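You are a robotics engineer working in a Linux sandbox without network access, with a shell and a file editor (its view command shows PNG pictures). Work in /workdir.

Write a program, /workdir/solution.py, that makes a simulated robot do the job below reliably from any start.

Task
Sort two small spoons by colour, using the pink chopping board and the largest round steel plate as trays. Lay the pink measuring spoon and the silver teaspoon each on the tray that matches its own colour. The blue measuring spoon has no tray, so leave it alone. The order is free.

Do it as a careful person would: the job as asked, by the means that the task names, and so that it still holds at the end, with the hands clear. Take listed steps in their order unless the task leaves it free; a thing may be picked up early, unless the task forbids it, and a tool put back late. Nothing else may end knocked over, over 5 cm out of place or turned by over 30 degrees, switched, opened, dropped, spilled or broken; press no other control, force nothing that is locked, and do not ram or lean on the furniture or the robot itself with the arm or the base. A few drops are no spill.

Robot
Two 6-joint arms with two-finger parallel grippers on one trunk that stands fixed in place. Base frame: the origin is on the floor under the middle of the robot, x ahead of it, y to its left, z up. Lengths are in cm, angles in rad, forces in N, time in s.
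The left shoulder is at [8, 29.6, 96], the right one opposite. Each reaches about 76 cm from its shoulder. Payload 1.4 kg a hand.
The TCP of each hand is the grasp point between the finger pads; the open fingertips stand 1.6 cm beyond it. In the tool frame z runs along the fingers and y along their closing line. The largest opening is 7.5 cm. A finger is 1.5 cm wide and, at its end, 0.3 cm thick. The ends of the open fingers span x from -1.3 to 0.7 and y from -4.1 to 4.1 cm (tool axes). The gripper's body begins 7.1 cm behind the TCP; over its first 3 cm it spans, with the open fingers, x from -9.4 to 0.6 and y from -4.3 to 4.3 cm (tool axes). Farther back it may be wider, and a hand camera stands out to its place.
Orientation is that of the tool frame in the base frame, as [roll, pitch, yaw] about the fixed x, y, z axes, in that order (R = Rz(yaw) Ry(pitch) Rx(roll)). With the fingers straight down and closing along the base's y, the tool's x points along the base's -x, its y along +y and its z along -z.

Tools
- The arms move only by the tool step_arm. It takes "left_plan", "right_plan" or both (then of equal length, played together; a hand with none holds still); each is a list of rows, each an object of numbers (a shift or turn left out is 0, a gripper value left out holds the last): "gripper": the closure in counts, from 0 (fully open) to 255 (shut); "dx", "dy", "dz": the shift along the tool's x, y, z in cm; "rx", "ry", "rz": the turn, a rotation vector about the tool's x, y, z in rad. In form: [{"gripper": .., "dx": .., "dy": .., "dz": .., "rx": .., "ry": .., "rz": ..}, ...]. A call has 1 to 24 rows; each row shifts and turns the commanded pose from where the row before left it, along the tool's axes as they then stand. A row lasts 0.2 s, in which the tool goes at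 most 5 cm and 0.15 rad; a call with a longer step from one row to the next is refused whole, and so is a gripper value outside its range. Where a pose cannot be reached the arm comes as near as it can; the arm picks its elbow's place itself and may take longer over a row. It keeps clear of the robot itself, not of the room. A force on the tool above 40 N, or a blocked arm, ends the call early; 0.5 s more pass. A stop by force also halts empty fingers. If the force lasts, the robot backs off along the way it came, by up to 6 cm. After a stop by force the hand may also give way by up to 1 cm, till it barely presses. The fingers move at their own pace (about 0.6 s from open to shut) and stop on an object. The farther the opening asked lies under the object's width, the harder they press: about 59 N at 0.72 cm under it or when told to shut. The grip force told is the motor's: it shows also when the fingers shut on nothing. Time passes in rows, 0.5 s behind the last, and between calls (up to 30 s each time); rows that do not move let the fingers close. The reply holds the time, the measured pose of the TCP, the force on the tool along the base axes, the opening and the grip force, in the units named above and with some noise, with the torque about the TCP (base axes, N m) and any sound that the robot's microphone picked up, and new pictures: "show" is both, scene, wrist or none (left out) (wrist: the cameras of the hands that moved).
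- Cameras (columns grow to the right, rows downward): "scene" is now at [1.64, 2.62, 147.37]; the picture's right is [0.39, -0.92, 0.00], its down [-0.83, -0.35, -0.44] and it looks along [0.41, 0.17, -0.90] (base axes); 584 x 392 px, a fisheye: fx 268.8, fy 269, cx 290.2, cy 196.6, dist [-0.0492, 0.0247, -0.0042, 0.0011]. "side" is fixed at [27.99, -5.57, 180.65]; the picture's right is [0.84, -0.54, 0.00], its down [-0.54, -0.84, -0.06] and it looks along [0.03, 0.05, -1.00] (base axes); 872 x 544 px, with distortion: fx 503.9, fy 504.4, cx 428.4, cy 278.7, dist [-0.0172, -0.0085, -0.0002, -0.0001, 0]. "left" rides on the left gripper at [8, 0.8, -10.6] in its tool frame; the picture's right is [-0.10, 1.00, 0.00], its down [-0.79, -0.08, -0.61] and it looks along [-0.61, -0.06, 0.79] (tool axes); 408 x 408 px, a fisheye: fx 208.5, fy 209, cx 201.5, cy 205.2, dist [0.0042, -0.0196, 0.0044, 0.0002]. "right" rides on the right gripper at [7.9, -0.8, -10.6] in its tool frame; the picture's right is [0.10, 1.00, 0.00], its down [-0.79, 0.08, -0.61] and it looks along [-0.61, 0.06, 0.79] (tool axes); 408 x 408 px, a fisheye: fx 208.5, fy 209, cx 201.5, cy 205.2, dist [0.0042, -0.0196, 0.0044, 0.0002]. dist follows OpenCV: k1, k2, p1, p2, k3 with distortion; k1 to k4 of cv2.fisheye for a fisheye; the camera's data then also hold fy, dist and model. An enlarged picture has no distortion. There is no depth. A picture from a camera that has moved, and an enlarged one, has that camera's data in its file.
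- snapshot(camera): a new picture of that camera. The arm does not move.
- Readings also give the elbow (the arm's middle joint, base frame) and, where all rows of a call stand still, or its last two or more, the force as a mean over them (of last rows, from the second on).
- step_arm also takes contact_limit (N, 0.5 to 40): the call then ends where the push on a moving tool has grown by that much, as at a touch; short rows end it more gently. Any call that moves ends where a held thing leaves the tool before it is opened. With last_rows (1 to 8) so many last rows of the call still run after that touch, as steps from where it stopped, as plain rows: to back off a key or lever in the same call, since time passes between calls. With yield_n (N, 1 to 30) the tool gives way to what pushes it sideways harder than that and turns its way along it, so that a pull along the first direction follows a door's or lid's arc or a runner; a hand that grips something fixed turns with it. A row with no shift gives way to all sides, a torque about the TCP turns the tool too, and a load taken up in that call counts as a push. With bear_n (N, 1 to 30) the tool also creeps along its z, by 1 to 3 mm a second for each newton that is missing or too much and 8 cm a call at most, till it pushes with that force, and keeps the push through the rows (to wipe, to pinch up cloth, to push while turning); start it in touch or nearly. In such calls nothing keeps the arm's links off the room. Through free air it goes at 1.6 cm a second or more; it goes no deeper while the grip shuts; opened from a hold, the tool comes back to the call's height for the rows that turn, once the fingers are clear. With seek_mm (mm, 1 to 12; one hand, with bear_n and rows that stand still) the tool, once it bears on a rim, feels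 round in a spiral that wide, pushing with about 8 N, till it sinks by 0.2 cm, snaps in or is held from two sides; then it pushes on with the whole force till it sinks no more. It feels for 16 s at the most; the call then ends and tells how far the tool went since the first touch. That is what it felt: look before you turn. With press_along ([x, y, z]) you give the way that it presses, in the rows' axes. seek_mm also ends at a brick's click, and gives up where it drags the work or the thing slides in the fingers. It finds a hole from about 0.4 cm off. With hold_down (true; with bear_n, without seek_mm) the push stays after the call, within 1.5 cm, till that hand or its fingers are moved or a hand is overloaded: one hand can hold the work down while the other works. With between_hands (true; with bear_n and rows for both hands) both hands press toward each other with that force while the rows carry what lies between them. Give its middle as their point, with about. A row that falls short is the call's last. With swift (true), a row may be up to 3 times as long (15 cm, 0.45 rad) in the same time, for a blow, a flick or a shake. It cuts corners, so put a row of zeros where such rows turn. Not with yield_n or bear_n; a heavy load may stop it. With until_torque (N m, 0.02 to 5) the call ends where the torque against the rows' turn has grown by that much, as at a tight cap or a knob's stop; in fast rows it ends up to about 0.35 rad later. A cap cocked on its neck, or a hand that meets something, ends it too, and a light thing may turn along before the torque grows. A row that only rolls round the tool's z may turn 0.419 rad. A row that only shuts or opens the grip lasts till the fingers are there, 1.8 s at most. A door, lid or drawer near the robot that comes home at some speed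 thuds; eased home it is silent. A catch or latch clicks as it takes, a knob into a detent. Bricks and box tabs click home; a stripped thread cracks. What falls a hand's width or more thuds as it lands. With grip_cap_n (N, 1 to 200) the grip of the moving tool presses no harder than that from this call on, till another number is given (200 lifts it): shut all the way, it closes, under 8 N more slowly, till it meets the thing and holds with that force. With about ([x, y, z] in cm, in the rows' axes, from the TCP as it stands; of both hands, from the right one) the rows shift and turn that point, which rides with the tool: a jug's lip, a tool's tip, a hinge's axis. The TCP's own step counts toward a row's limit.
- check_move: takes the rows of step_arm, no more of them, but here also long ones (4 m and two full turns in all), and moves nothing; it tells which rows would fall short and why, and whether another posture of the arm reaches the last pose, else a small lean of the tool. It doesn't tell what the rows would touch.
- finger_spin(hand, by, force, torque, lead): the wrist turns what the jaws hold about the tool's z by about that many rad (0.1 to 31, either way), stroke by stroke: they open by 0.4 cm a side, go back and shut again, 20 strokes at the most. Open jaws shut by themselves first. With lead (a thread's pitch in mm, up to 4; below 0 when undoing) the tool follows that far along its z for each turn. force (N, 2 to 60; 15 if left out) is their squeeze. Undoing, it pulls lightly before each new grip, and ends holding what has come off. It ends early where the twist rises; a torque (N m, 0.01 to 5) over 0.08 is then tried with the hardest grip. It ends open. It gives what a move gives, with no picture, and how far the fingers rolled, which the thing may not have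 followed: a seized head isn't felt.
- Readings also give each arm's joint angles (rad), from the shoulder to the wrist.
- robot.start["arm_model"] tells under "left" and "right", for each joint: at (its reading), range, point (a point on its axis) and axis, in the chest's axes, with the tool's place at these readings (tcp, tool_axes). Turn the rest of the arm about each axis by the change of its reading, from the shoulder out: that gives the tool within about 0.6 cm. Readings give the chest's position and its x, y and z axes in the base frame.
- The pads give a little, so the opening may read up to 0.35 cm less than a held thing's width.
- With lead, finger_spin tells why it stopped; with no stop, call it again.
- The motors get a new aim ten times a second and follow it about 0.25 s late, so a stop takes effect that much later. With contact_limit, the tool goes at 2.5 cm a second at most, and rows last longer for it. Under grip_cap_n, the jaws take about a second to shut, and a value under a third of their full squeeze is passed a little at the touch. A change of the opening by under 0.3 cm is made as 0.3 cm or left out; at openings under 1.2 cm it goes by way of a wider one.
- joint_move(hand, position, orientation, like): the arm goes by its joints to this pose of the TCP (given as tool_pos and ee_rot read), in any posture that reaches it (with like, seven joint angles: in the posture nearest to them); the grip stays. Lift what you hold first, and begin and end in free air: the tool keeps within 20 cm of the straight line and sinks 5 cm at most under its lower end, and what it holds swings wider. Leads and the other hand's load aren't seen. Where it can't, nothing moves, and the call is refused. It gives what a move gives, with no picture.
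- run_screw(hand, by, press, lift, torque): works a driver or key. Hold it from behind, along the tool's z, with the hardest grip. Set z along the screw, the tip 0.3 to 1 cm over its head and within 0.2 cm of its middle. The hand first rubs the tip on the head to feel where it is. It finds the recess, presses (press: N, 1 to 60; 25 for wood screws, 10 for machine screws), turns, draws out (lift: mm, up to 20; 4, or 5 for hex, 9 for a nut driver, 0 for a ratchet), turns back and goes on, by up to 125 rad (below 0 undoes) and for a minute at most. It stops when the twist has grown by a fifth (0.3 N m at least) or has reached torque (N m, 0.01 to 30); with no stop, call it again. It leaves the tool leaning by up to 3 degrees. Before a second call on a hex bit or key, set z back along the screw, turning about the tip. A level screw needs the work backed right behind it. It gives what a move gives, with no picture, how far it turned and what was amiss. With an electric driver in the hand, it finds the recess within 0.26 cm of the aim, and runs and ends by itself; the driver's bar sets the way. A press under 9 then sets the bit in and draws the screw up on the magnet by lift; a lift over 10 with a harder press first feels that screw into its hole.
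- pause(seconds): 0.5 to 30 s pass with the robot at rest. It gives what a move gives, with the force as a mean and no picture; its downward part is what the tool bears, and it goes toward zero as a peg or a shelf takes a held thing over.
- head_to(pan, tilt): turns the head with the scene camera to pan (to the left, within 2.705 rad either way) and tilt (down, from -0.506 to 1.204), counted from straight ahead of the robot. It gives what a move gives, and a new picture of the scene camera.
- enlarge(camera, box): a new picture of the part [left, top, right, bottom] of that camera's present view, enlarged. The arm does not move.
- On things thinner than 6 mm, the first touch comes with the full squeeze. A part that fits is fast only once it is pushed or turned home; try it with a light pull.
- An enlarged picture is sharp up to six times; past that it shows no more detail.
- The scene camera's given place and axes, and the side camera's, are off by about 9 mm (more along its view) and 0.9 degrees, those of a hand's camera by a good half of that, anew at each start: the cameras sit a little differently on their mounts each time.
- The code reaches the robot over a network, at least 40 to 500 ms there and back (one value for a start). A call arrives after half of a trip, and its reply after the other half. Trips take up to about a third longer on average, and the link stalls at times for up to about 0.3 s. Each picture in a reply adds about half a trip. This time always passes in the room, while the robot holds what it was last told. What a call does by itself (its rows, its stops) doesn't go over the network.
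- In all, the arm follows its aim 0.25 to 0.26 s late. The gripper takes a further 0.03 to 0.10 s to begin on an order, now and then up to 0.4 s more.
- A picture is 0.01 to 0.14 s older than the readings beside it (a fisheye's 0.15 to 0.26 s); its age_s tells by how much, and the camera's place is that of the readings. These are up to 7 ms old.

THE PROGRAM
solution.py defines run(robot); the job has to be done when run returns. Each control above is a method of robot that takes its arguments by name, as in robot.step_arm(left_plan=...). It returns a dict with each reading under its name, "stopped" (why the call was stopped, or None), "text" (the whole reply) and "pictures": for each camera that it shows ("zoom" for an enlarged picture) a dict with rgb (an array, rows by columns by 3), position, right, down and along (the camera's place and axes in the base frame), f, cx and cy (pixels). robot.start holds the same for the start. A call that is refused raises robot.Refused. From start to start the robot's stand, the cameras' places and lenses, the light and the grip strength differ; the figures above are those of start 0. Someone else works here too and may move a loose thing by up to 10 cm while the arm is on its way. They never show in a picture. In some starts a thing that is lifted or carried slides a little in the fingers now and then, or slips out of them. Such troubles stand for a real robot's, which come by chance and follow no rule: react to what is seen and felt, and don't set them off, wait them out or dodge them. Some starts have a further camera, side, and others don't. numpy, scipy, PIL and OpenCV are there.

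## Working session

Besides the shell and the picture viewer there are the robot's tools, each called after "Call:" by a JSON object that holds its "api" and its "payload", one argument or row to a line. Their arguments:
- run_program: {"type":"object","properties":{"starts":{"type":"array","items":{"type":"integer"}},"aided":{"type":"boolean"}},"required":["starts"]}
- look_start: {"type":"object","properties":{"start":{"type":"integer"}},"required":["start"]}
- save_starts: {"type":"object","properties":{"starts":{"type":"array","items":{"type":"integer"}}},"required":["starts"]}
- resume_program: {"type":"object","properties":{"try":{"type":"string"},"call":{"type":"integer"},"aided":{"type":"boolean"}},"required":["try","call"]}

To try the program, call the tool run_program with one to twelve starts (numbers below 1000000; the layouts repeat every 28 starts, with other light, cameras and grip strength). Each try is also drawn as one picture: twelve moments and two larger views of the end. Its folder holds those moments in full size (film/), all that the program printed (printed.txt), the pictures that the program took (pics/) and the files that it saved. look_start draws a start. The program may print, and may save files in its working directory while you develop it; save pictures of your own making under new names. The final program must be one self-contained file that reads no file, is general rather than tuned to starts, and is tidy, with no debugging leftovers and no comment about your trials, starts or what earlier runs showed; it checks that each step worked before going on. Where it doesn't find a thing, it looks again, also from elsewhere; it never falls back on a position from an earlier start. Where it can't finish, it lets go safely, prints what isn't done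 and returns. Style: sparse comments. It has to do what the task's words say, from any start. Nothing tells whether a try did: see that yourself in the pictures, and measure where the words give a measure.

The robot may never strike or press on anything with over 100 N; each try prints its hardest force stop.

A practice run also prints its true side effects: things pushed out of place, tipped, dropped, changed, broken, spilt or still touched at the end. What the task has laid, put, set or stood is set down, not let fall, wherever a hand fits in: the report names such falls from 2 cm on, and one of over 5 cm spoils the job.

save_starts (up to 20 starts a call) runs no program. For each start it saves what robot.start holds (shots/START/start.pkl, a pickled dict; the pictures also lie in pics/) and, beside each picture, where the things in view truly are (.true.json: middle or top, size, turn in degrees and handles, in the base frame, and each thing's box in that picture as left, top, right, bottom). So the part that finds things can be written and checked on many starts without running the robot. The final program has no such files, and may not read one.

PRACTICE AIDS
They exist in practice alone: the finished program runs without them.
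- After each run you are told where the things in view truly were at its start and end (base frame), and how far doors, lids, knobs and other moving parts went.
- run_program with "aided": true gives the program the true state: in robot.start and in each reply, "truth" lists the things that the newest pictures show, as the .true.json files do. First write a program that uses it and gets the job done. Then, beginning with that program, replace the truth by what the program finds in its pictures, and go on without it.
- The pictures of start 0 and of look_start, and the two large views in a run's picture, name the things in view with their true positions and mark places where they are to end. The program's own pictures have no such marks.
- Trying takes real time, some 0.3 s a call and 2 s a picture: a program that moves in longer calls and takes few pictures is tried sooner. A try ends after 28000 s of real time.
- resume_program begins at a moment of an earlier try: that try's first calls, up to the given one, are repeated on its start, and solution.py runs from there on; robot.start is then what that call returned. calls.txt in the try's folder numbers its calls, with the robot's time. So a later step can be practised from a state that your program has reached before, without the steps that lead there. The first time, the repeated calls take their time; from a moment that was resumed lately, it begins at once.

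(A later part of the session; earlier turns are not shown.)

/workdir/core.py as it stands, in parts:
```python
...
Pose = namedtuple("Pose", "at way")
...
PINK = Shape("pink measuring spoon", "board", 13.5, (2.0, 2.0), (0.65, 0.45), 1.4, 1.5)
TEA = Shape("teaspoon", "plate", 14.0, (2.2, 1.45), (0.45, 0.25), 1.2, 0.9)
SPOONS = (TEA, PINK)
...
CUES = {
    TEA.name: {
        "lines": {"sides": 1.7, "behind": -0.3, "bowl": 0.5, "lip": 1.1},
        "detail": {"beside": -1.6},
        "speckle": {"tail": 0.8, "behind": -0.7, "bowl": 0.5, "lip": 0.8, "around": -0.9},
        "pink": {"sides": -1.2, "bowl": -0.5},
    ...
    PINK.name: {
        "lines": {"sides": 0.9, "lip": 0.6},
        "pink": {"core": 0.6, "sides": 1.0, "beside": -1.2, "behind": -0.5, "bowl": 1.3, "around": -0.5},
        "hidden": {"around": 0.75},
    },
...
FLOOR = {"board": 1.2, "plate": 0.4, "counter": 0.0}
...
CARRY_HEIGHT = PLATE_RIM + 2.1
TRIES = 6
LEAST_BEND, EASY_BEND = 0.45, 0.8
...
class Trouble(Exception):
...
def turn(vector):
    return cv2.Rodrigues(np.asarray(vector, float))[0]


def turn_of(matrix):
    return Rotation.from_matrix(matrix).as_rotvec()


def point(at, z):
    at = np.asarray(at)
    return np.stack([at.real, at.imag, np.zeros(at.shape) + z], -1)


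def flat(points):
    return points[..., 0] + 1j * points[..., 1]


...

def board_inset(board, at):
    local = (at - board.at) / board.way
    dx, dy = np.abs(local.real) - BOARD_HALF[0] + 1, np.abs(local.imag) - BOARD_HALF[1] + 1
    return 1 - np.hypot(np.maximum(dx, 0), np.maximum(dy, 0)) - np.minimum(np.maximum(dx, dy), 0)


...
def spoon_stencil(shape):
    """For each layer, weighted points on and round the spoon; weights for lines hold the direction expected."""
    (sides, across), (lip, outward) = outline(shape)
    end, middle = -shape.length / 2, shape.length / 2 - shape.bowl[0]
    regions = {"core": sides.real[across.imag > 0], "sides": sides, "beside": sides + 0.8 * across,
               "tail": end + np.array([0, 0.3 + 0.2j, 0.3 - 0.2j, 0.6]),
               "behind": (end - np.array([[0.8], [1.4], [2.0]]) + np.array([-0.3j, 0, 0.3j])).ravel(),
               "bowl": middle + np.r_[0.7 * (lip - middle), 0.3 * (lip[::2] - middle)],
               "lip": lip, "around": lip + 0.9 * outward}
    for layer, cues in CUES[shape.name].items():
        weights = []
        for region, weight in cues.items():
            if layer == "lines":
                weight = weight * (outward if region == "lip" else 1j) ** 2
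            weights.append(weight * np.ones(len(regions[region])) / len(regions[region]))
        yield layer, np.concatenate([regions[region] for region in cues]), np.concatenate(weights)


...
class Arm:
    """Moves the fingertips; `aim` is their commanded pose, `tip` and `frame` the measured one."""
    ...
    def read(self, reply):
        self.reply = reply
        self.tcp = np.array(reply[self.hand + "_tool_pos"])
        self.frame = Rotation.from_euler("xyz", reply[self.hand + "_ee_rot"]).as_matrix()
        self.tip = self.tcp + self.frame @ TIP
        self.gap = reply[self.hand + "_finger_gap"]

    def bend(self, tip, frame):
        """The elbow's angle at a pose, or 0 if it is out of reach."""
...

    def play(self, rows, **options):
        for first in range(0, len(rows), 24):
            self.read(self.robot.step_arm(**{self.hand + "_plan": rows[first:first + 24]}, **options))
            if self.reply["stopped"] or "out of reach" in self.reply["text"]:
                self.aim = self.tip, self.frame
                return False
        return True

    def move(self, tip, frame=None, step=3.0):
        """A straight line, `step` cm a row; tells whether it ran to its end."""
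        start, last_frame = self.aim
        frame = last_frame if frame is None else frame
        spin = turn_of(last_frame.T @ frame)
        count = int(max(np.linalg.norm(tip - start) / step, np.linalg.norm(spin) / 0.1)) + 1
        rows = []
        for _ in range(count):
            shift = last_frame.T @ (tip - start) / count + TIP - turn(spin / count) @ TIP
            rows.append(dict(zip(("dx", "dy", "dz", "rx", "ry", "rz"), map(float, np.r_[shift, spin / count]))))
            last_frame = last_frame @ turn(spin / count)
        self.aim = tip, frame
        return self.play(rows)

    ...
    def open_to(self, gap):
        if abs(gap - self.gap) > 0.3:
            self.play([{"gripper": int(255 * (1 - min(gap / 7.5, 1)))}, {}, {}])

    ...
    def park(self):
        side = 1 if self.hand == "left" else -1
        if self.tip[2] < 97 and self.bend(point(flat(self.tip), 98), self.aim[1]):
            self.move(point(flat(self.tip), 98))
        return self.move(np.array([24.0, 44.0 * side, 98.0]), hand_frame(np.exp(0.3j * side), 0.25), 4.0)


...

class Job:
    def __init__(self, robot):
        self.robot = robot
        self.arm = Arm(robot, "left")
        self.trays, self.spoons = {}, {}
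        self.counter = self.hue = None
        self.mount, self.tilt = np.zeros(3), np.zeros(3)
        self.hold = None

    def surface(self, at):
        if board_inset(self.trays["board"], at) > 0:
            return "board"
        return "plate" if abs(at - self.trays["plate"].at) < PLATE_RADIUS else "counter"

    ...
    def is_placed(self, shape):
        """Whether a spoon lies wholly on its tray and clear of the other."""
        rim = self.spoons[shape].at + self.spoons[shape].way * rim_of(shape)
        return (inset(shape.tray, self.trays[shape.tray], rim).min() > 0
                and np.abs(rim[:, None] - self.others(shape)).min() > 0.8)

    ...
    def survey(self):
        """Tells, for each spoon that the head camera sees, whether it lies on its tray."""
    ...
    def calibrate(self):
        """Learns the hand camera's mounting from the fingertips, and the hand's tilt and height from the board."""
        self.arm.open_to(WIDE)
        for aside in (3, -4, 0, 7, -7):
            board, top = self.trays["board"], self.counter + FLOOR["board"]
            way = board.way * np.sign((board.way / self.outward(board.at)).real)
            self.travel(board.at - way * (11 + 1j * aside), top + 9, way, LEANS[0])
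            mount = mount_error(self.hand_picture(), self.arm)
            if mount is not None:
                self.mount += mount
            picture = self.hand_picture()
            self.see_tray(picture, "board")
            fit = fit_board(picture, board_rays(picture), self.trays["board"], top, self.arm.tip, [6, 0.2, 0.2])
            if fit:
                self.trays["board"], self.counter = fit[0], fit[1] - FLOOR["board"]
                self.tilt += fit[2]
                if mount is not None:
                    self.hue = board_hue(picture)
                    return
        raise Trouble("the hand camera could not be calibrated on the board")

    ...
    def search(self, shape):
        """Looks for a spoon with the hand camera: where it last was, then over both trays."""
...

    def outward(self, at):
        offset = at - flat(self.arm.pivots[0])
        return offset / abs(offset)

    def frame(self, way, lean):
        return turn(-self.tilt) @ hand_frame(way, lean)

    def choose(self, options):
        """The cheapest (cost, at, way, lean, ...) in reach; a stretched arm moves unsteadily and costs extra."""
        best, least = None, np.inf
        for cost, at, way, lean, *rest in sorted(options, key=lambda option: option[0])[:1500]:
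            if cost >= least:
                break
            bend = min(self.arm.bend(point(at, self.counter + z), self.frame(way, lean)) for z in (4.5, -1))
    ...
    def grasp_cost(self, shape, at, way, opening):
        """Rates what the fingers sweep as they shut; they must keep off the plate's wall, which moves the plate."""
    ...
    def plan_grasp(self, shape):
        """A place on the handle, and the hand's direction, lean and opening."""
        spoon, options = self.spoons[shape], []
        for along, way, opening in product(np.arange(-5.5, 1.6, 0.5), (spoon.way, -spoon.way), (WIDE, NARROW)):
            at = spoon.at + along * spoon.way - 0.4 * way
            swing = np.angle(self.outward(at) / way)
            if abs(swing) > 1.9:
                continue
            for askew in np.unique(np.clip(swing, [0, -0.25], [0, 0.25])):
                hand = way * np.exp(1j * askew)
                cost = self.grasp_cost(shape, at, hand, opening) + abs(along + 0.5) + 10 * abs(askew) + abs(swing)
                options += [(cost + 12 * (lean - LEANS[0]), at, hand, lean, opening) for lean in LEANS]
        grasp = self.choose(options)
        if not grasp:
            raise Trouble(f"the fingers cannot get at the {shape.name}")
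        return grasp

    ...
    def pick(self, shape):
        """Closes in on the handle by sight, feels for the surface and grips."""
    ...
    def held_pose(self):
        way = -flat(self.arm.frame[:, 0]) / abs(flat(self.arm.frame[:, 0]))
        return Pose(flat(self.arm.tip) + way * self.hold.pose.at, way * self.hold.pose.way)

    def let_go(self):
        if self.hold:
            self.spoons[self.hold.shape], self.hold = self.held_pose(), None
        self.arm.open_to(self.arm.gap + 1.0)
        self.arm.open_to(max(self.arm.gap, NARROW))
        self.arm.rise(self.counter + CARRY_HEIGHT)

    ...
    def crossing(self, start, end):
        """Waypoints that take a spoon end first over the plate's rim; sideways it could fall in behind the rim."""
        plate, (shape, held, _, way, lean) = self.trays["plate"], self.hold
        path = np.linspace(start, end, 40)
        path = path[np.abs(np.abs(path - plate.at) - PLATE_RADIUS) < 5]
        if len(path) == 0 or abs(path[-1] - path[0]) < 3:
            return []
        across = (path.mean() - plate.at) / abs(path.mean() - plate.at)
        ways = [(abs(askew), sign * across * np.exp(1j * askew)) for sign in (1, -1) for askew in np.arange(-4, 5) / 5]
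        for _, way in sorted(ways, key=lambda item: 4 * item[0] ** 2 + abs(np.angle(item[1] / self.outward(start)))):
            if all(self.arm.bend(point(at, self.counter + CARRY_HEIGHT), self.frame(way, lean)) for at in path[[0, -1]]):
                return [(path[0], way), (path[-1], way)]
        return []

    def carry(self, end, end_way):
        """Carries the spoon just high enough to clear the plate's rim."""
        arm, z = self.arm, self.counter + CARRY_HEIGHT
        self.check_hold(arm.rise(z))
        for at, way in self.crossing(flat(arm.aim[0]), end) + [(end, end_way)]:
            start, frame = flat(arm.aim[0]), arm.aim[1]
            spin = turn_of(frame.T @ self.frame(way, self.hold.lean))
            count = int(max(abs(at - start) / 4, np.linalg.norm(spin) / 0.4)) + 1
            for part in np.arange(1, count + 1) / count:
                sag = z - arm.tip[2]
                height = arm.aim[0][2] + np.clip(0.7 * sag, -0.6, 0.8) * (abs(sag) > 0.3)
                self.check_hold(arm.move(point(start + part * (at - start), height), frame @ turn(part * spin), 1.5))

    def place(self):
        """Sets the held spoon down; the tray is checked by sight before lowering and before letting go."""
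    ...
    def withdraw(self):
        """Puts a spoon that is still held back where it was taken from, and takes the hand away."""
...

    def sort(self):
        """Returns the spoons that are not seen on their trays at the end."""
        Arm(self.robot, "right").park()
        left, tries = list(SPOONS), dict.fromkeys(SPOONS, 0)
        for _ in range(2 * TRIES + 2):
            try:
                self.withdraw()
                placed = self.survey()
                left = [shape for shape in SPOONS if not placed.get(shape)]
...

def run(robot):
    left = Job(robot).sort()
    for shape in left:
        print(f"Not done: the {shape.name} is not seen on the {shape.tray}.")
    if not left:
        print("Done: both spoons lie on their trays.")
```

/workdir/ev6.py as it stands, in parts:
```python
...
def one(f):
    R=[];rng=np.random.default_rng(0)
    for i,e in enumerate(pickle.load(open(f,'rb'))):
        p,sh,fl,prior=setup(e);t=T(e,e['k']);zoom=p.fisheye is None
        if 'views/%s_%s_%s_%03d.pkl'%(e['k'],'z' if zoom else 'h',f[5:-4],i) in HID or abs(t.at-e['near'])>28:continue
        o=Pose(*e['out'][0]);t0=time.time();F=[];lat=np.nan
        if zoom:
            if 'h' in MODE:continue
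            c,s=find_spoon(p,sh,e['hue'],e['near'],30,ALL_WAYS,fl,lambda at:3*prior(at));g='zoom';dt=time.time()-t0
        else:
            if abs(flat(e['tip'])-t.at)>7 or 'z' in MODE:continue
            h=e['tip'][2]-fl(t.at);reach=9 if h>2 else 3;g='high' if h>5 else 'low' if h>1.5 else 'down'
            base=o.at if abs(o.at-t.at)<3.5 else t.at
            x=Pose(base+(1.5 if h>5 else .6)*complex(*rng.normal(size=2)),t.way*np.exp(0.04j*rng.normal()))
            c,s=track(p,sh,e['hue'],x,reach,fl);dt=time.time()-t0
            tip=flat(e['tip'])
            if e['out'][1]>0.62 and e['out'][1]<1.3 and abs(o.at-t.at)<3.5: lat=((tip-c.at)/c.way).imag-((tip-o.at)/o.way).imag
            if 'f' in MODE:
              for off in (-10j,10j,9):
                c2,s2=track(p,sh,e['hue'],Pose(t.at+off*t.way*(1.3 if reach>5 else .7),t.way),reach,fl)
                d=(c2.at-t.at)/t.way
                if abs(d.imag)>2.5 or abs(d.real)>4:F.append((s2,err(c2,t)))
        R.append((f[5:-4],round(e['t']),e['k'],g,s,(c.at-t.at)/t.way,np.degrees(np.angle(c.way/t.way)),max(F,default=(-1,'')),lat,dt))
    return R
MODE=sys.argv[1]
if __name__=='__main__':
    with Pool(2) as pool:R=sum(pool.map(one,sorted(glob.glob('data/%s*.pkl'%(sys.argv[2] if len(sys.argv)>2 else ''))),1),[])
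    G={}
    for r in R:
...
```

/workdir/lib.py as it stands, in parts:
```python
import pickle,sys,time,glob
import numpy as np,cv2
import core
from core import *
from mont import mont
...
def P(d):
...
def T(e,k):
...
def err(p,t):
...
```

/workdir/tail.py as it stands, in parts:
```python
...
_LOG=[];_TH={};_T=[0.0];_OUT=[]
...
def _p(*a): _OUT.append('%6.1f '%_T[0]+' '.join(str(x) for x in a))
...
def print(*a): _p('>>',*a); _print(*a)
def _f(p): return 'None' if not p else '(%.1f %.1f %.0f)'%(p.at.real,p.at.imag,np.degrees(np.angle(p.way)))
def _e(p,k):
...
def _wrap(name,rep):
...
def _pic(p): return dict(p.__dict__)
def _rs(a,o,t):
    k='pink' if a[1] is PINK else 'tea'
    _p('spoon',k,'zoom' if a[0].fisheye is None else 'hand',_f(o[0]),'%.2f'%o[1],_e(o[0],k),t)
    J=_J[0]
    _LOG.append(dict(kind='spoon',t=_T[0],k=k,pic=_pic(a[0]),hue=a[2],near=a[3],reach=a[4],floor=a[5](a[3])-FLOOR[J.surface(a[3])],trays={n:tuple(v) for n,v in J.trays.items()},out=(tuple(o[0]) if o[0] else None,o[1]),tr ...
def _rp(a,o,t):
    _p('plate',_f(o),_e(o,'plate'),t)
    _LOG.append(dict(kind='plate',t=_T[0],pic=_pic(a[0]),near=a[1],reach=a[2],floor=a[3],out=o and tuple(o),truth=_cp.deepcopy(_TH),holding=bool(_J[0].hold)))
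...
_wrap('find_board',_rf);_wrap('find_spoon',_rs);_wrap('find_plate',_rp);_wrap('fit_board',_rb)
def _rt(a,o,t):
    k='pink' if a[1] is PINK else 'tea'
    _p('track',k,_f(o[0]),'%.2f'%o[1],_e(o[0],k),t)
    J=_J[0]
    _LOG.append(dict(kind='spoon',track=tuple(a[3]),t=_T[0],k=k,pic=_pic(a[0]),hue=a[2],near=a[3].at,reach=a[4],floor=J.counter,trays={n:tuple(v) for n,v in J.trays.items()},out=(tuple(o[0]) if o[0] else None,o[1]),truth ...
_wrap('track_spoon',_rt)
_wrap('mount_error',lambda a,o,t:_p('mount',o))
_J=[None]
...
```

View /workdir/v/b.png

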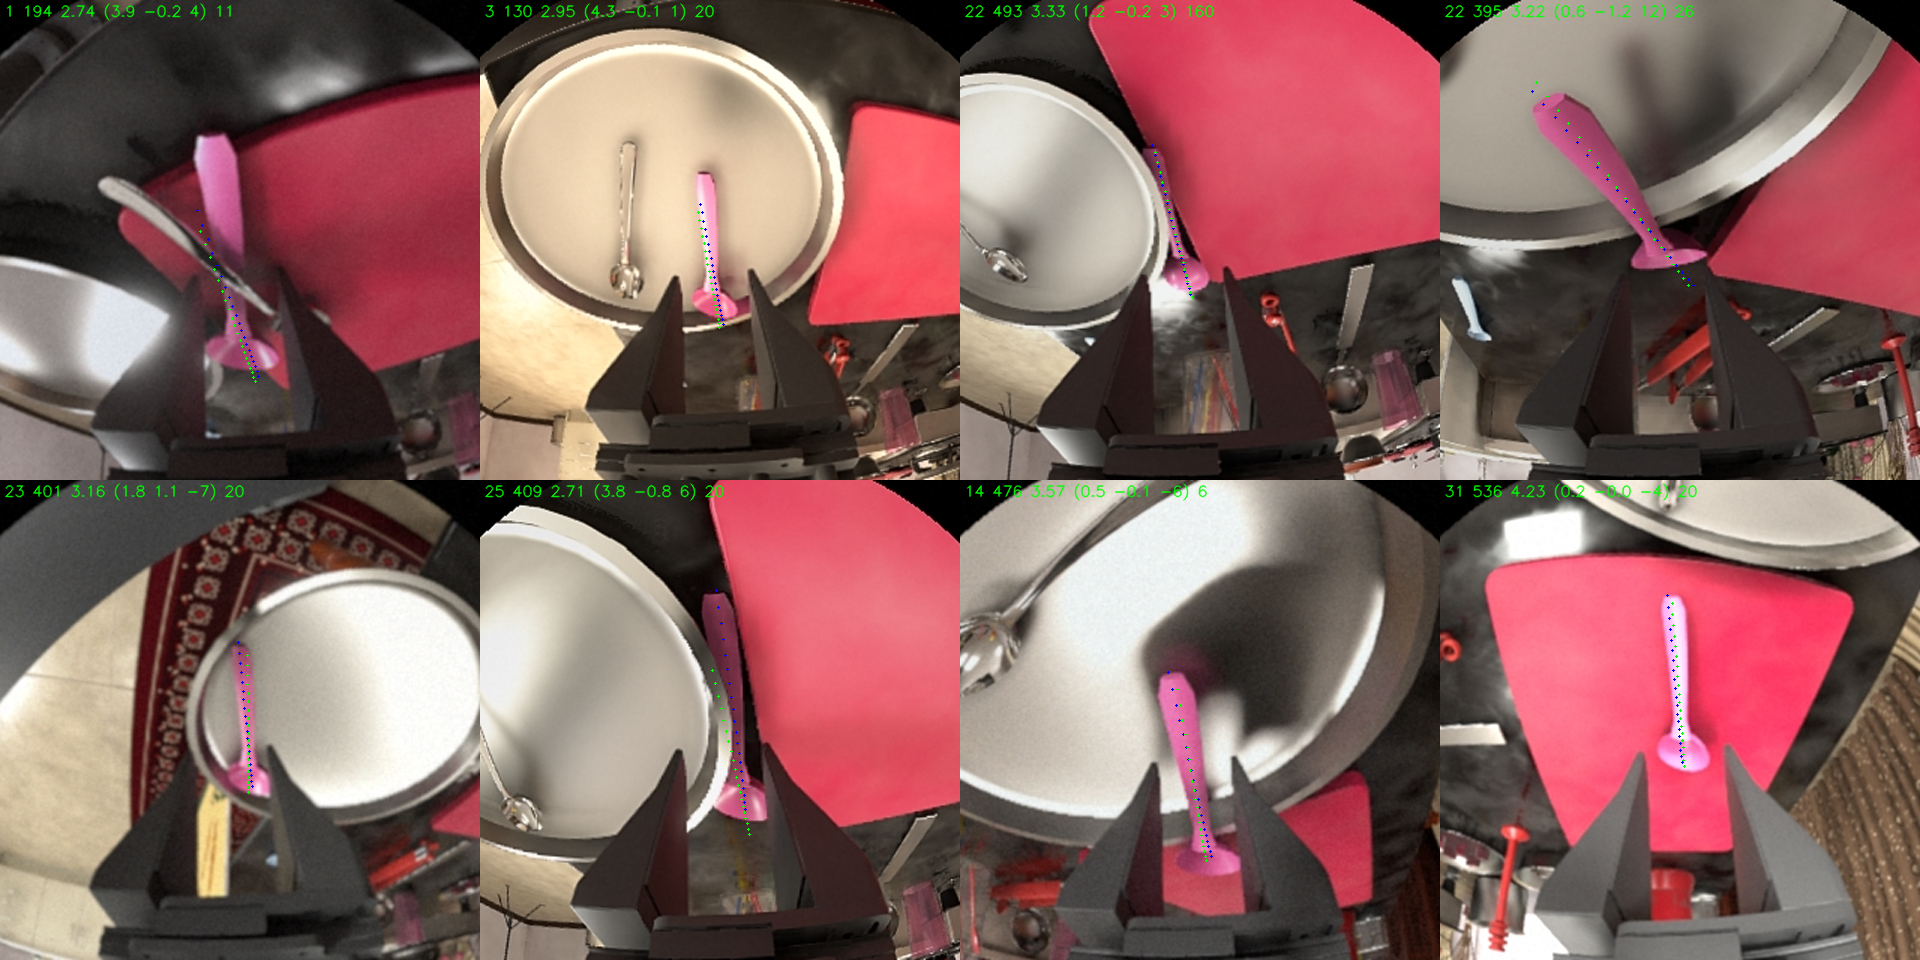

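```bash
cd /workdir && sed -i 's/regions = {"core": sides.real\[across.imag > 0\], "sides"/regions = {"core": sides.real + 0.4j * sides.imag, "sides"/' core.py && python3 - <<'E'
s=open('ev6.py').read()
s=s.replace("        o=Pose(*e['out'][0]);t0","        if 'p' in MODE and e['k']!='pink' or 't' in MODE and e['k']!='tea':continue\n        o=Pose(*e['out'][0]);t0")
s=s.replace("MODE=sys.argv[1]\n","MODE=sys.argv[1]\nimport os\nif os.environ.get('PK'):CUES[PINK.name]=eval(os.environ['PK'])\n")
open('ev6.py','w').write(s)
E
for v in '{"lines":{"sides":0.8,"lip":0.6},"pink":{"core":1.5,"beside":-1.3,"behind":-0.6,"bowl":1.3,"around":-0.5},"hidden":{"around":0.75}}' '{"lines":{"sides":0.8,"lip":0.6},"pink":{"core":1.1,"tail":0.5,"beside":-1.3,"behind":-0.9,"bowl":1.2,"around":-0.5},"hidden":{"around":0.75}}' '{"lines":{"sides":0.6,"lip":0.5},"speckle":{"tail":0.5},"pink":{"core":1.5,"beside":-1.0,"behind":-0.9,"bowl":1.2,"around":-0.5},"hidden":{"around":0.75}}'; do echo "$v"; PK="$v" python3 ev6.py hp 2>&1 | cut -c1-200; done
```

```text
{"lines":{"sides":0.8,"lip":0.6},"pink":{"core":1.5,"beside":-1.3,"behind":-0.6,"bowl":1.3,"around":-0.5},"hidden":{"around":0.75}}
011_start22 392 ('pink', 'high') 3.11 (0.6-0.3j) -14 lat nan false -1.00 
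011_start22 395 ('pink', 'low') 3.17 (0.6-1.1j) 11 lat 0.00 false -1.00 
011_start22 398 ('pink', 'low') 2.54 (0.7-1.2j) 10 lat nan false -1.00 
011_start24 369 ('pink', 'low') 2.78 (5.1-1.1j) -13 lat -0.59 false -1.00 
011_start26 454 ('pink', 'down') 2.28 (3.2-0j) -2 lat nan false -1.00 
012_start31 536 ('pink', 'high') 4.15 (-0.2+0j) -4 lat -0.30 false -1.00 
('pink', 'down') 76 score [2.28 2.84 3.88] along [-0.54 -0.37  0.43  1.79  3.18] deg [-8.66 -3.04  3.84] false [-1. -1.] lat [-0.22  0.01  0.2 ] 0.1s
('pink', 'high') 82 score [2.94 3.35 3.9 ] along [-0.92 -0.49  0.57  1.74  2.  ] deg [-13.84  -2.75   6.16] false [-1. -1.] lat [-0.3  -0.03  0.26] 0.1s
('pink', 'low') 102 score [2.54 3.22 4.07] along [-0.7  -0.3   0.58  1.69  5.15] deg [-12.71  -2.78  11.33] false [-1. -1.] lat [-0.59  0.01  0.2 ] 0.1s
{"lines":{"sides":0.8,"lip":0.6},"pink":{"core":1.1,"tail":0.5,"beside":-1.3,"behind":-0.9,"bowl":1.2,"around":-0.5},"hidden":{"around":0.75}}
011_start22 392 ('pink', 'high') 2.71 (0.6-0.3j) -13 lat nan false -1.00 
011_start22 395 ('pink', 'low') 3.13 (1.1-1.2j) 10 lat 0.20 false -1.00 
011_start22 398 ('pink', 'low') 2.24 (0.7-1.2j) 10 lat nan false -1.00 
011_start24 322 ('pink', 'low') 2.33 (0.8-0.4j) 3 lat nan false -1.00 
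011_start26 454 ('pink', 'down') 2.38 (3.2-0j) -2 lat nan false -1.00 
('pink', 'down') 76 score [2.38 2.9  3.88] along [-0.55 -0.23  0.45  1.69  3.18] deg [-8.67 -3.24  3.26] false [-1. -1.] lat [-0.21  0.01  0.19] 0.1s
('pink', 'high') 82 score [2.57 3.12 3.9 ] along [-0.92 -0.49  0.61  1.67  2.  ] deg [-13.23  -2.76   5.84] false [-1. -1.] lat [-0.29 -0.04  0.25] 0.1s
('pink', 'low') 102 score [2.24 3.19 4.08] along [-0.75 -0.26  0.58  1.81  2.05] deg [-8.79 -2.75 10.21] false [-1. -1.] lat [-0.27  0.01  0.2 ] 0.1s
{"lines":{"sides":0.6,"lip":0.5},"speckle":{"tail":0.5},"pink":{"core":1.5,"beside":-1.0,"behind":-0.9,"bowl":1.2,"around":-0.5},"hidden":{"around":0.75}}
011_start22 392 ('pink', 'high') 2.94 (0.6-0.3j) -14 lat nan false -1.00 
011_start22 398 ('pink', 'low') 2.44 (0.7-1.3j) 11 lat nan false -1.00 
('pink', 'down') 76 score [2.42 2.98 3.99] along [-1.2  -0.71 -0.16  1.13  2.9 ] deg [-8.83 -3.1   5.81] false [-1. -1.] lat [-0.24  0.03  0.22] 0.1s
('pink', 'high') 82 score [2.87 3.41 4.11] along [-1.38 -0.67  0.15  1.18  1.8 ] deg [-13.84  -2.69   6.05] false [-1. -1.] lat [-0.29  0.    0.26] 0.2s
('pink', 'low') 102 score [2.44 3.4  4.25] along [-1.34 -0.73  0.03  0.96  1.56] deg [-7.99 -2.4  10.55] false [-1. -1.] lat [-0.15  0.04  0.2 ] 0.2s
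```

```bash
cd /workdir && python3 - <<'E'
s=open('core.py').read()
s=s.replace('''        "lines": {"sides": 0.9, "lip": 0.6},
        "pink": {"core": 0.6, "sides": 1.0, "beside": -1.2, "behind": -0.5, "bowl": 1.3, "around": -0.5},
''','''        "lines": {"sides": 0.6, "lip": 0.5},
        "speckle": {"tail": 0.5},
        "pink": {"core": 1.5, "beside": -1.0, "behind": -0.9, "bowl": 1.2, "around": -0.5},
''')
open('core.py','w').write(s)
s=open('tail.py').read()
a=s.index('def _rs(');b=s.index('def _rp(')
s=s[:a]+'''def _rs(a,o,t):
    k='pink' if a[1] is PINK else 'tea'
    _p('spoon' if len(a[5])>20 else 'track',k,'zoom' if a[0].fisheye is None else 'hand',_f(o[0]),'%.2f'%o[1],_e(o[0],k),t)
    J=_J[0]
    _LOG.append(dict(kind='spoon',t=_T[0],k=k,pic=_pic(a[0]),hue=a[2],near=a[3],reach=a[4],floor=a[6](a[3])-FLOOR[J.surface(a[3])],trays={n:tuple(v) for n,v in J.trays.items()},out=(tuple(o[0]) if o[0] else None,o[1]),truth=_cp.deepcopy(_TH),holding=bool(J.hold),last={n.name:tuple(v) for n,v in J.spoons.items()},tip=J.arm.tip))
'''+s[b:]
a=s.index('def _rt(');b=s.index("_wrap('mount_error'")
s=s[:a]+s[b:]
open('tail.py','w').write(s)
E
python3 ev6.py ht | tail -6; cat tr.sh; grep -n "stopped on its way" runs/012_start31/trace.txt; grep -n -B12 -A3 "stopped on its way" runs/012_start31/trace.txt | cut -c1-190
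```

```text
010_start11 25 ('tea', 'low') 2.28 (0.6-0j) 2 lat 0.02 false -1.00 
012_start31 179 ('tea', 'high') 2.15 (2.4-0.2j) -6 lat nan false -1.00 
012_start31 196 ('tea', 'down') 2.34 0.1j -2 lat nan false -1.00 
('tea', 'down') 121 score [2.34 2.67 3.85] along [-0.82 -0.54 -0.03  1.25  2.6 ] deg [-6.4  -0.26  8.08] false [-1. -1.] lat [-0.08 -0.    0.12] 0.2s
('tea', 'high') 143 score [2.15 2.62 3.92] along [-0.82 -0.52  0.16  1.24  2.42] deg [-7.98 -0.57  6.72] false [-1. -1.] lat [-0.15 -0.03  0.05] 0.2s
('tea', 'low') 192 score [2.24 2.6  3.81] along [-2.46 -0.72  0.14  1.26  1.85] deg [-6.51 -0.63  6.85] false [-1. -1.] lat [-0.15 -0.02  0.08] 0.2s
#!/bin/bash
# compact trace: run from to
awk -v a=${2:-0} -v b=${3:-9999} '$1>=a && $1<=b' runs/$1/trace.txt | grep -vE "board \(|PLAN_|WITHDRAW|SURVEY|TRUTH blue" | cut -c1-${4:-130}
472: 386.2 >> trouble the arm was stopped on its way
506: 416.4 >> trouble the arm was stopped on its way
460- 378.1    #242 l 2 [36.42  7.78 79.86] F [-1.1, -0.5, -2.3] gap 3.4 0.1  
461- 379.0    #243 l 1 [36.57  7.68 80.49] F [-0.2, 0.3, -2.3] gap 3.4 0.2  
462- 380.3    #244 l 3 [33.82  2.42 79.33] F [-4.1, 3.5, 0.2] gap 3.4 0.1  
463- 381.4    #245 l 2 [33.8   2.4  79.33] F [-2.4, 3.1, 1.2] gap 3.4 0.0  
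464- 381.4 plate (32.6 1.3 0) err(0.1 0.8 43) 0.1s
465- 381.4 track tea (36.1 6.1 -115) 0.29 err(-2.3 0.3 -1) 0.2s
466- 381.4 ORACLE track weak
467- 381.4 PLAN_GRASP teaspoon
468- 381.4   plan (36.3+6.6j) 65.0 [18.] (3.4,) 0.0s
469- 382.8    #246 l 2 [33.56  2.57 79.61] F [1.0, -0.2, -2.3] gap 3.4 0.0  
470- 383.7    #247 l 1 [33.71  2.46 80.3 ] F [0.6, 0.7, -2.7] gap 3.4 0.0  
471- 386.2    #248 l 24 [34.37  3.17 80.76] F [-3.0, 2.5, -1.2] gap 3.4 0.1  [('left hand out of reach, approached as far as the arm can', 'row 9 (row 9: joint 6 at its end (1 is at the shou
472: 386.2 >> trouble the arm was stopped on its way
473- 386.2 WITHDRAW
474- 387.5    #249 l 3 [32.36  5.02 86.3 ] F [1.3, -2.4, -1.2] gap 3.4 0.0  
475- 392.9    #250 l 24 [25.93 34.87 95.02] F [-2.1, -1.6, -3.2] gap 3.4 0.0  
--
494- 408.2 PLAN_GRASP teaspoon
495- 408.2   plan (33.6+2j) -116.0 [18.] (3.4,) 0.0s
496- 410.2    #256 l 4 [33.93  2.34 78.93] F [-5.4, 4.8, 1.5] gap 3.4 0.1  
497- 411.3    #257 l 2 [33.94  2.31 78.94] F [-3.1, 3.1, 1.0] gap 3.4 0.1  
498- 411.3 plate (32.7 1.2 0) err(0.2 0.7 43) 0.1s
499- 411.3 track tea (36.1 5.9 -114) 0.27 err(-2.2 0.3 -0) 0.2s
500- 411.3 ORACLE track weak
501- 411.3 PLAN_GRASP teaspoon
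502- 411.3   plan (36.3+6.5j) 66.0 [18.] (3.4,) 0.0s
503- 413.0    #258 l 2 [33.58  2.54 79.54] F [1.1, 1.0, -3.1] gap 3.4 0.1  
504- 413.9    #259 l 1 [33.73  2.42 80.54] F [0.7, 0.7, -2.3] gap 3.4 0.0  
505- 416.4    #260 l 24 [34.36  2.97 80.95] F [-3.4, 2.9, 0.1] gap 3.4 0.0  [('left hand out of reach, approached as far as the arm can', 'row 9 (row 9: joint 6 at its end (1 is at the shoul
506: 416.4 >> trouble the arm was stopped on its way
507- 416.4 WITHDRAW
508- 417.7    #261 l 3 [32.39  4.93 86.54] F [2.8, -2.5, -0.1] gap 3.4 0.1  
509- 423.2    #262 l 24 [25.94 35.06 95.09] F [2.1, -0.9, -1.2] gap 3.4 0.0  
```

```bash
cd /workdir && for r in runs/012_start*; do echo $r $(grep -c "plate None" $r/trace.txt) / $(grep -c " plate " $r/trace.txt)  $(grep -c "board~ None" $r/trace.txt) / $(grep -c "board~" $r/trace.txt); done; grep -h ">>" runs/012_start*/trace.txt | cut -c8- | sort | uniq -c; grep -n -B3 "plate None\|board~ None" runs/012_start*/trace.txt | cut -c1-170 | head -60
```

```text
runs/012_start14 0 / 40 0 / 19
runs/012_start28 0 / 63 0 / 17
runs/012_start29 0 / 45 0 / 15
runs/012_start30 0 / 43 0 / 12
runs/012_start31 1 / 58 0 / 29
runs/012_start32 1 / 42 0 / 16
runs/012_start33 0 / 59 0 / 17
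runs/012_start34 0 / 38 0 / 25
      8 >> Done: both spoons lie on their trays.
     25 >> trouble dropped
      2 >> trouble the arm was stopped on its way
      9 >> trouble the fingers missed the teaspoon
      4 >> trouble the pink measuring spoon slipped out of the fingers
      2 >> trouble the teaspoon did not stay in place
      8 >> trouble the teaspoon slipped out of the fingers
runs/012_start31/trace.txt-588- 489.1    #301 l 2 [43.91  9.33 80.62] F [3.1, -3.2, 0.7] gap 3.41 0.0  
runs/012_start31/trace.txt-589- 490.2    #302 l 2 [43.89  9.34 80.57] F [-0.8, -0.4, 0.5] gap 3.41 0.1  
runs/012_start31/trace.txt-590- 490.2 board~ (56.1 19.6 133) err(0.3 0.0 178) 0.1s
runs/012_start31/trace.txt:591: 490.2 plate None  0.1s
--
runs/012_start32/trace.txt-261- 236.2    #138 l 2 [52.21 11.59 81.19] F [0.6, -1.3, 1.6] gap 3.36 0.1  
runs/012_start32/trace.txt-262- 237.4    #139 l 2 [51.99 11.69 80.69] F [-4.7, 1.5, 0.2] gap 3.36 0.1  
runs/012_start32/trace.txt-263- 237.4 board~ (63.1 19.8 132) err(0.2 0.1 177) 0.1s
runs/012_start32/trace.txt:264: 237.4 plate None  0.1s
```

```bash
cd /workdir && python3 - <<'E'
s=open('core.py').read()
def rep(a,b,n=1):
    global s
    assert s.count(a)>=1,a
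    s=s.replace(a,b)
rep('''def board_inset(board, at):''','''def heading(frame):
    return -flat(frame[:, 0]) / abs(flat(frame[:, 0]))


def board_inset(board, at):''')
rep('''    def play(self, rows, **options):''','''    def outward(self, at):
        offset = at - flat(self.pivots[0])
        return offset / abs(offset)

    def spin_to(self, frame):
        """The turn from the aim to a frame, by the way round that keeps the wrist within its range."""
        spin = turn_of(self.aim[1].T @ frame)
        size = np.linalg.norm(spin)
        if size > 2 and (heading(self.aim[1] @ turn(spin / 2)) / self.outward(flat(self.tip))).real < 0:
            return spin * (1 - 2 * np.pi / size)
        return spin

    def play(self, rows, **options):''')
rep("        spin = turn_of(last_frame.T @ frame)\n","        spin = self.spin_to(frame)\n")
rep('''    def outward(self, at):
        offset = at - flat(self.arm.pivots[0])
        return offset / abs(offset)

''','')
a=s.index('class Job')
s=s[:a]+s[a:].replace('self.outward(','self.arm.outward(')
rep("point(-3 * self.arm.outward(flat(arm.tip)), 6)","point(-3 * arm.outward(flat(arm.tip)), 6)")
rep("            spin = turn_of(frame.T @ self.frame(way, self.hold.lean))\n","            spin = arm.spin_to(self.frame(way, self.hold.lean))\n")
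rep("        way = -flat(self.arm.frame[:, 0]) / abs(flat(self.arm.frame[:, 0]))\n","        way = heading(self.arm.frame)\n")
rep('''                cost = self.grasp_cost(shape, at, hand, opening) + abs(along + 0.5) + 10 * abs(askew) + abs(swing)
''','''                cost = (self.grasp_cost(shape, at, hand, opening) + abs(along + 0.5) + 10 * abs(askew) + abs(swing)
                        + abs(hand - heading(self.arm.frame)) / 2)
''')
rep("TRIES = 6","TRIES = 8")
rep('''        plate, (shape, held, _, way, lean) = self.trays["plate"], self.hold
''','''        arm, plate, z = self.arm, self.trays["plate"], self.counter + CARRY_HEIGHT
''')
rep('''        for _, way in sorted(ways, key=lambda item: 4 * item[0] ** 2 + abs(np.angle(item[1] / self.arm.outward(start)))):
            if all(self.arm.bend(point(at, self.counter + CARRY_HEIGHT), self.frame(way, lean)) for at in path[[0, -1]]):
''','''        for _, way in sorted(ways, key=lambda item: 4 * item[0] ** 2 + abs(np.angle(item[1] / arm.outward(start)))):
            if all(arm.bend(point(at, z), self.frame(way, self.hold.lean)) for at in path[[0, -1]]):
''')
a=s.index('    def sort(self):');b=s.index('def run(robot)')
s=s[:a]+'''    def inspect(self, tries):
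        """Tells, for each spoon that either camera finds, whether it lies on its tray."""
        placed = self.survey()
        if self.hue is None and not all(placed.get(shape) for shape in SPOONS):
            self.calibrate()
        for shape in SPOONS:
            if shape not in placed and tries[shape] <= TRIES:
                if self.search(shape):
                    placed[shape] = self.is_placed(shape)
                else:
                    tries[shape] += 3
        return placed

    def sort(self):
        """Returns the spoons that are not seen on their trays at the end."""
        Arm(self.robot, "right").park()
        left, tries, last = list(SPOONS), dict.fromkeys(SPOONS, 0), SPOONS[0]
        for _ in range(2 * TRIES + 2):
            try:
                self.withdraw()
                placed = self.inspect(tries)
                left = [shape for shape in SPOONS if not placed.get(shape)]
                if all(tries[shape] >= TRIES for shape in left):
                    break
                ready = [shape for shape in left if shape in placed and tries[shape] < TRIES]
                if ready:
                    # Where the spoons touch, the one handled last lies on top.
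                    last = last if last in ready else ready[0]
                    tries[last] += 1
                    self.pick(last)
                    self.place()
            except (Trouble, self.robot.Refused) as trouble:
                print(f"Looking again: {trouble}.")
        try:
            self.withdraw()
        except (Trouble, self.robot.Refused) as trouble:
            print(f"Not done: the hand is not clear, as {trouble}.")
        return left


'''+s[b:]
open('core.py','w').write(s)
E
cat > tail_drop.py <<'E'

_RNG=np.random.default_rng(int(_tm.time()*1000)%100000)
_DROP=[None];_N={TEA:2,PINK:2}
_MV=Arm.move
def _move(a,tip,frame=None,step=3.0):
    s=_J[0]
    if s and s.hold and _DROP[0] and step==1.5:
        r0,r1=(abs(flat(p)-s.trays['plate'].at) for p in (a.aim[0],tip))
        if (r0-_DROP[0])*(r1-_DROP[0])<0:
            f=(r0-_DROP[0])/(r0-r1);_DROP[0]=None
            _MV(a,a.aim[0]+f*(tip-a.aim[0]),a.aim[1]@turn(f*turn_of(a.aim[1].T@frame)),step)
            _p('DROP',s.hold.shape.name,'r %.1f'%abs(flat(a.tip)-s.trays['plate'].at))
            a.open_to(1.9);s.let_go();raise Trouble('dropped')
    return _MV(a,tip,frame,step)
Arm.move=_move
_PL=Job.place
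def _place(s):
    sh=s.hold.shape;r=abs(flat(s.arm.tip)-s.trays['plate'].at);_DROP[0]=None
    if _N[sh]:
        _N[sh]-=1;_DROP[0]=_RNG.uniform(4,min(r,18)) if sh is TEA else _RNG.uniform(r,max(r,19))
    try:_PL(s)
    finally:_DROP[0]=None
Job.place=_place
E
cat core.py tail.py tail_drop.py > solution.py && python3 -c "import solution" && awk 'length>120' core.py
```

```text
(no output)
```

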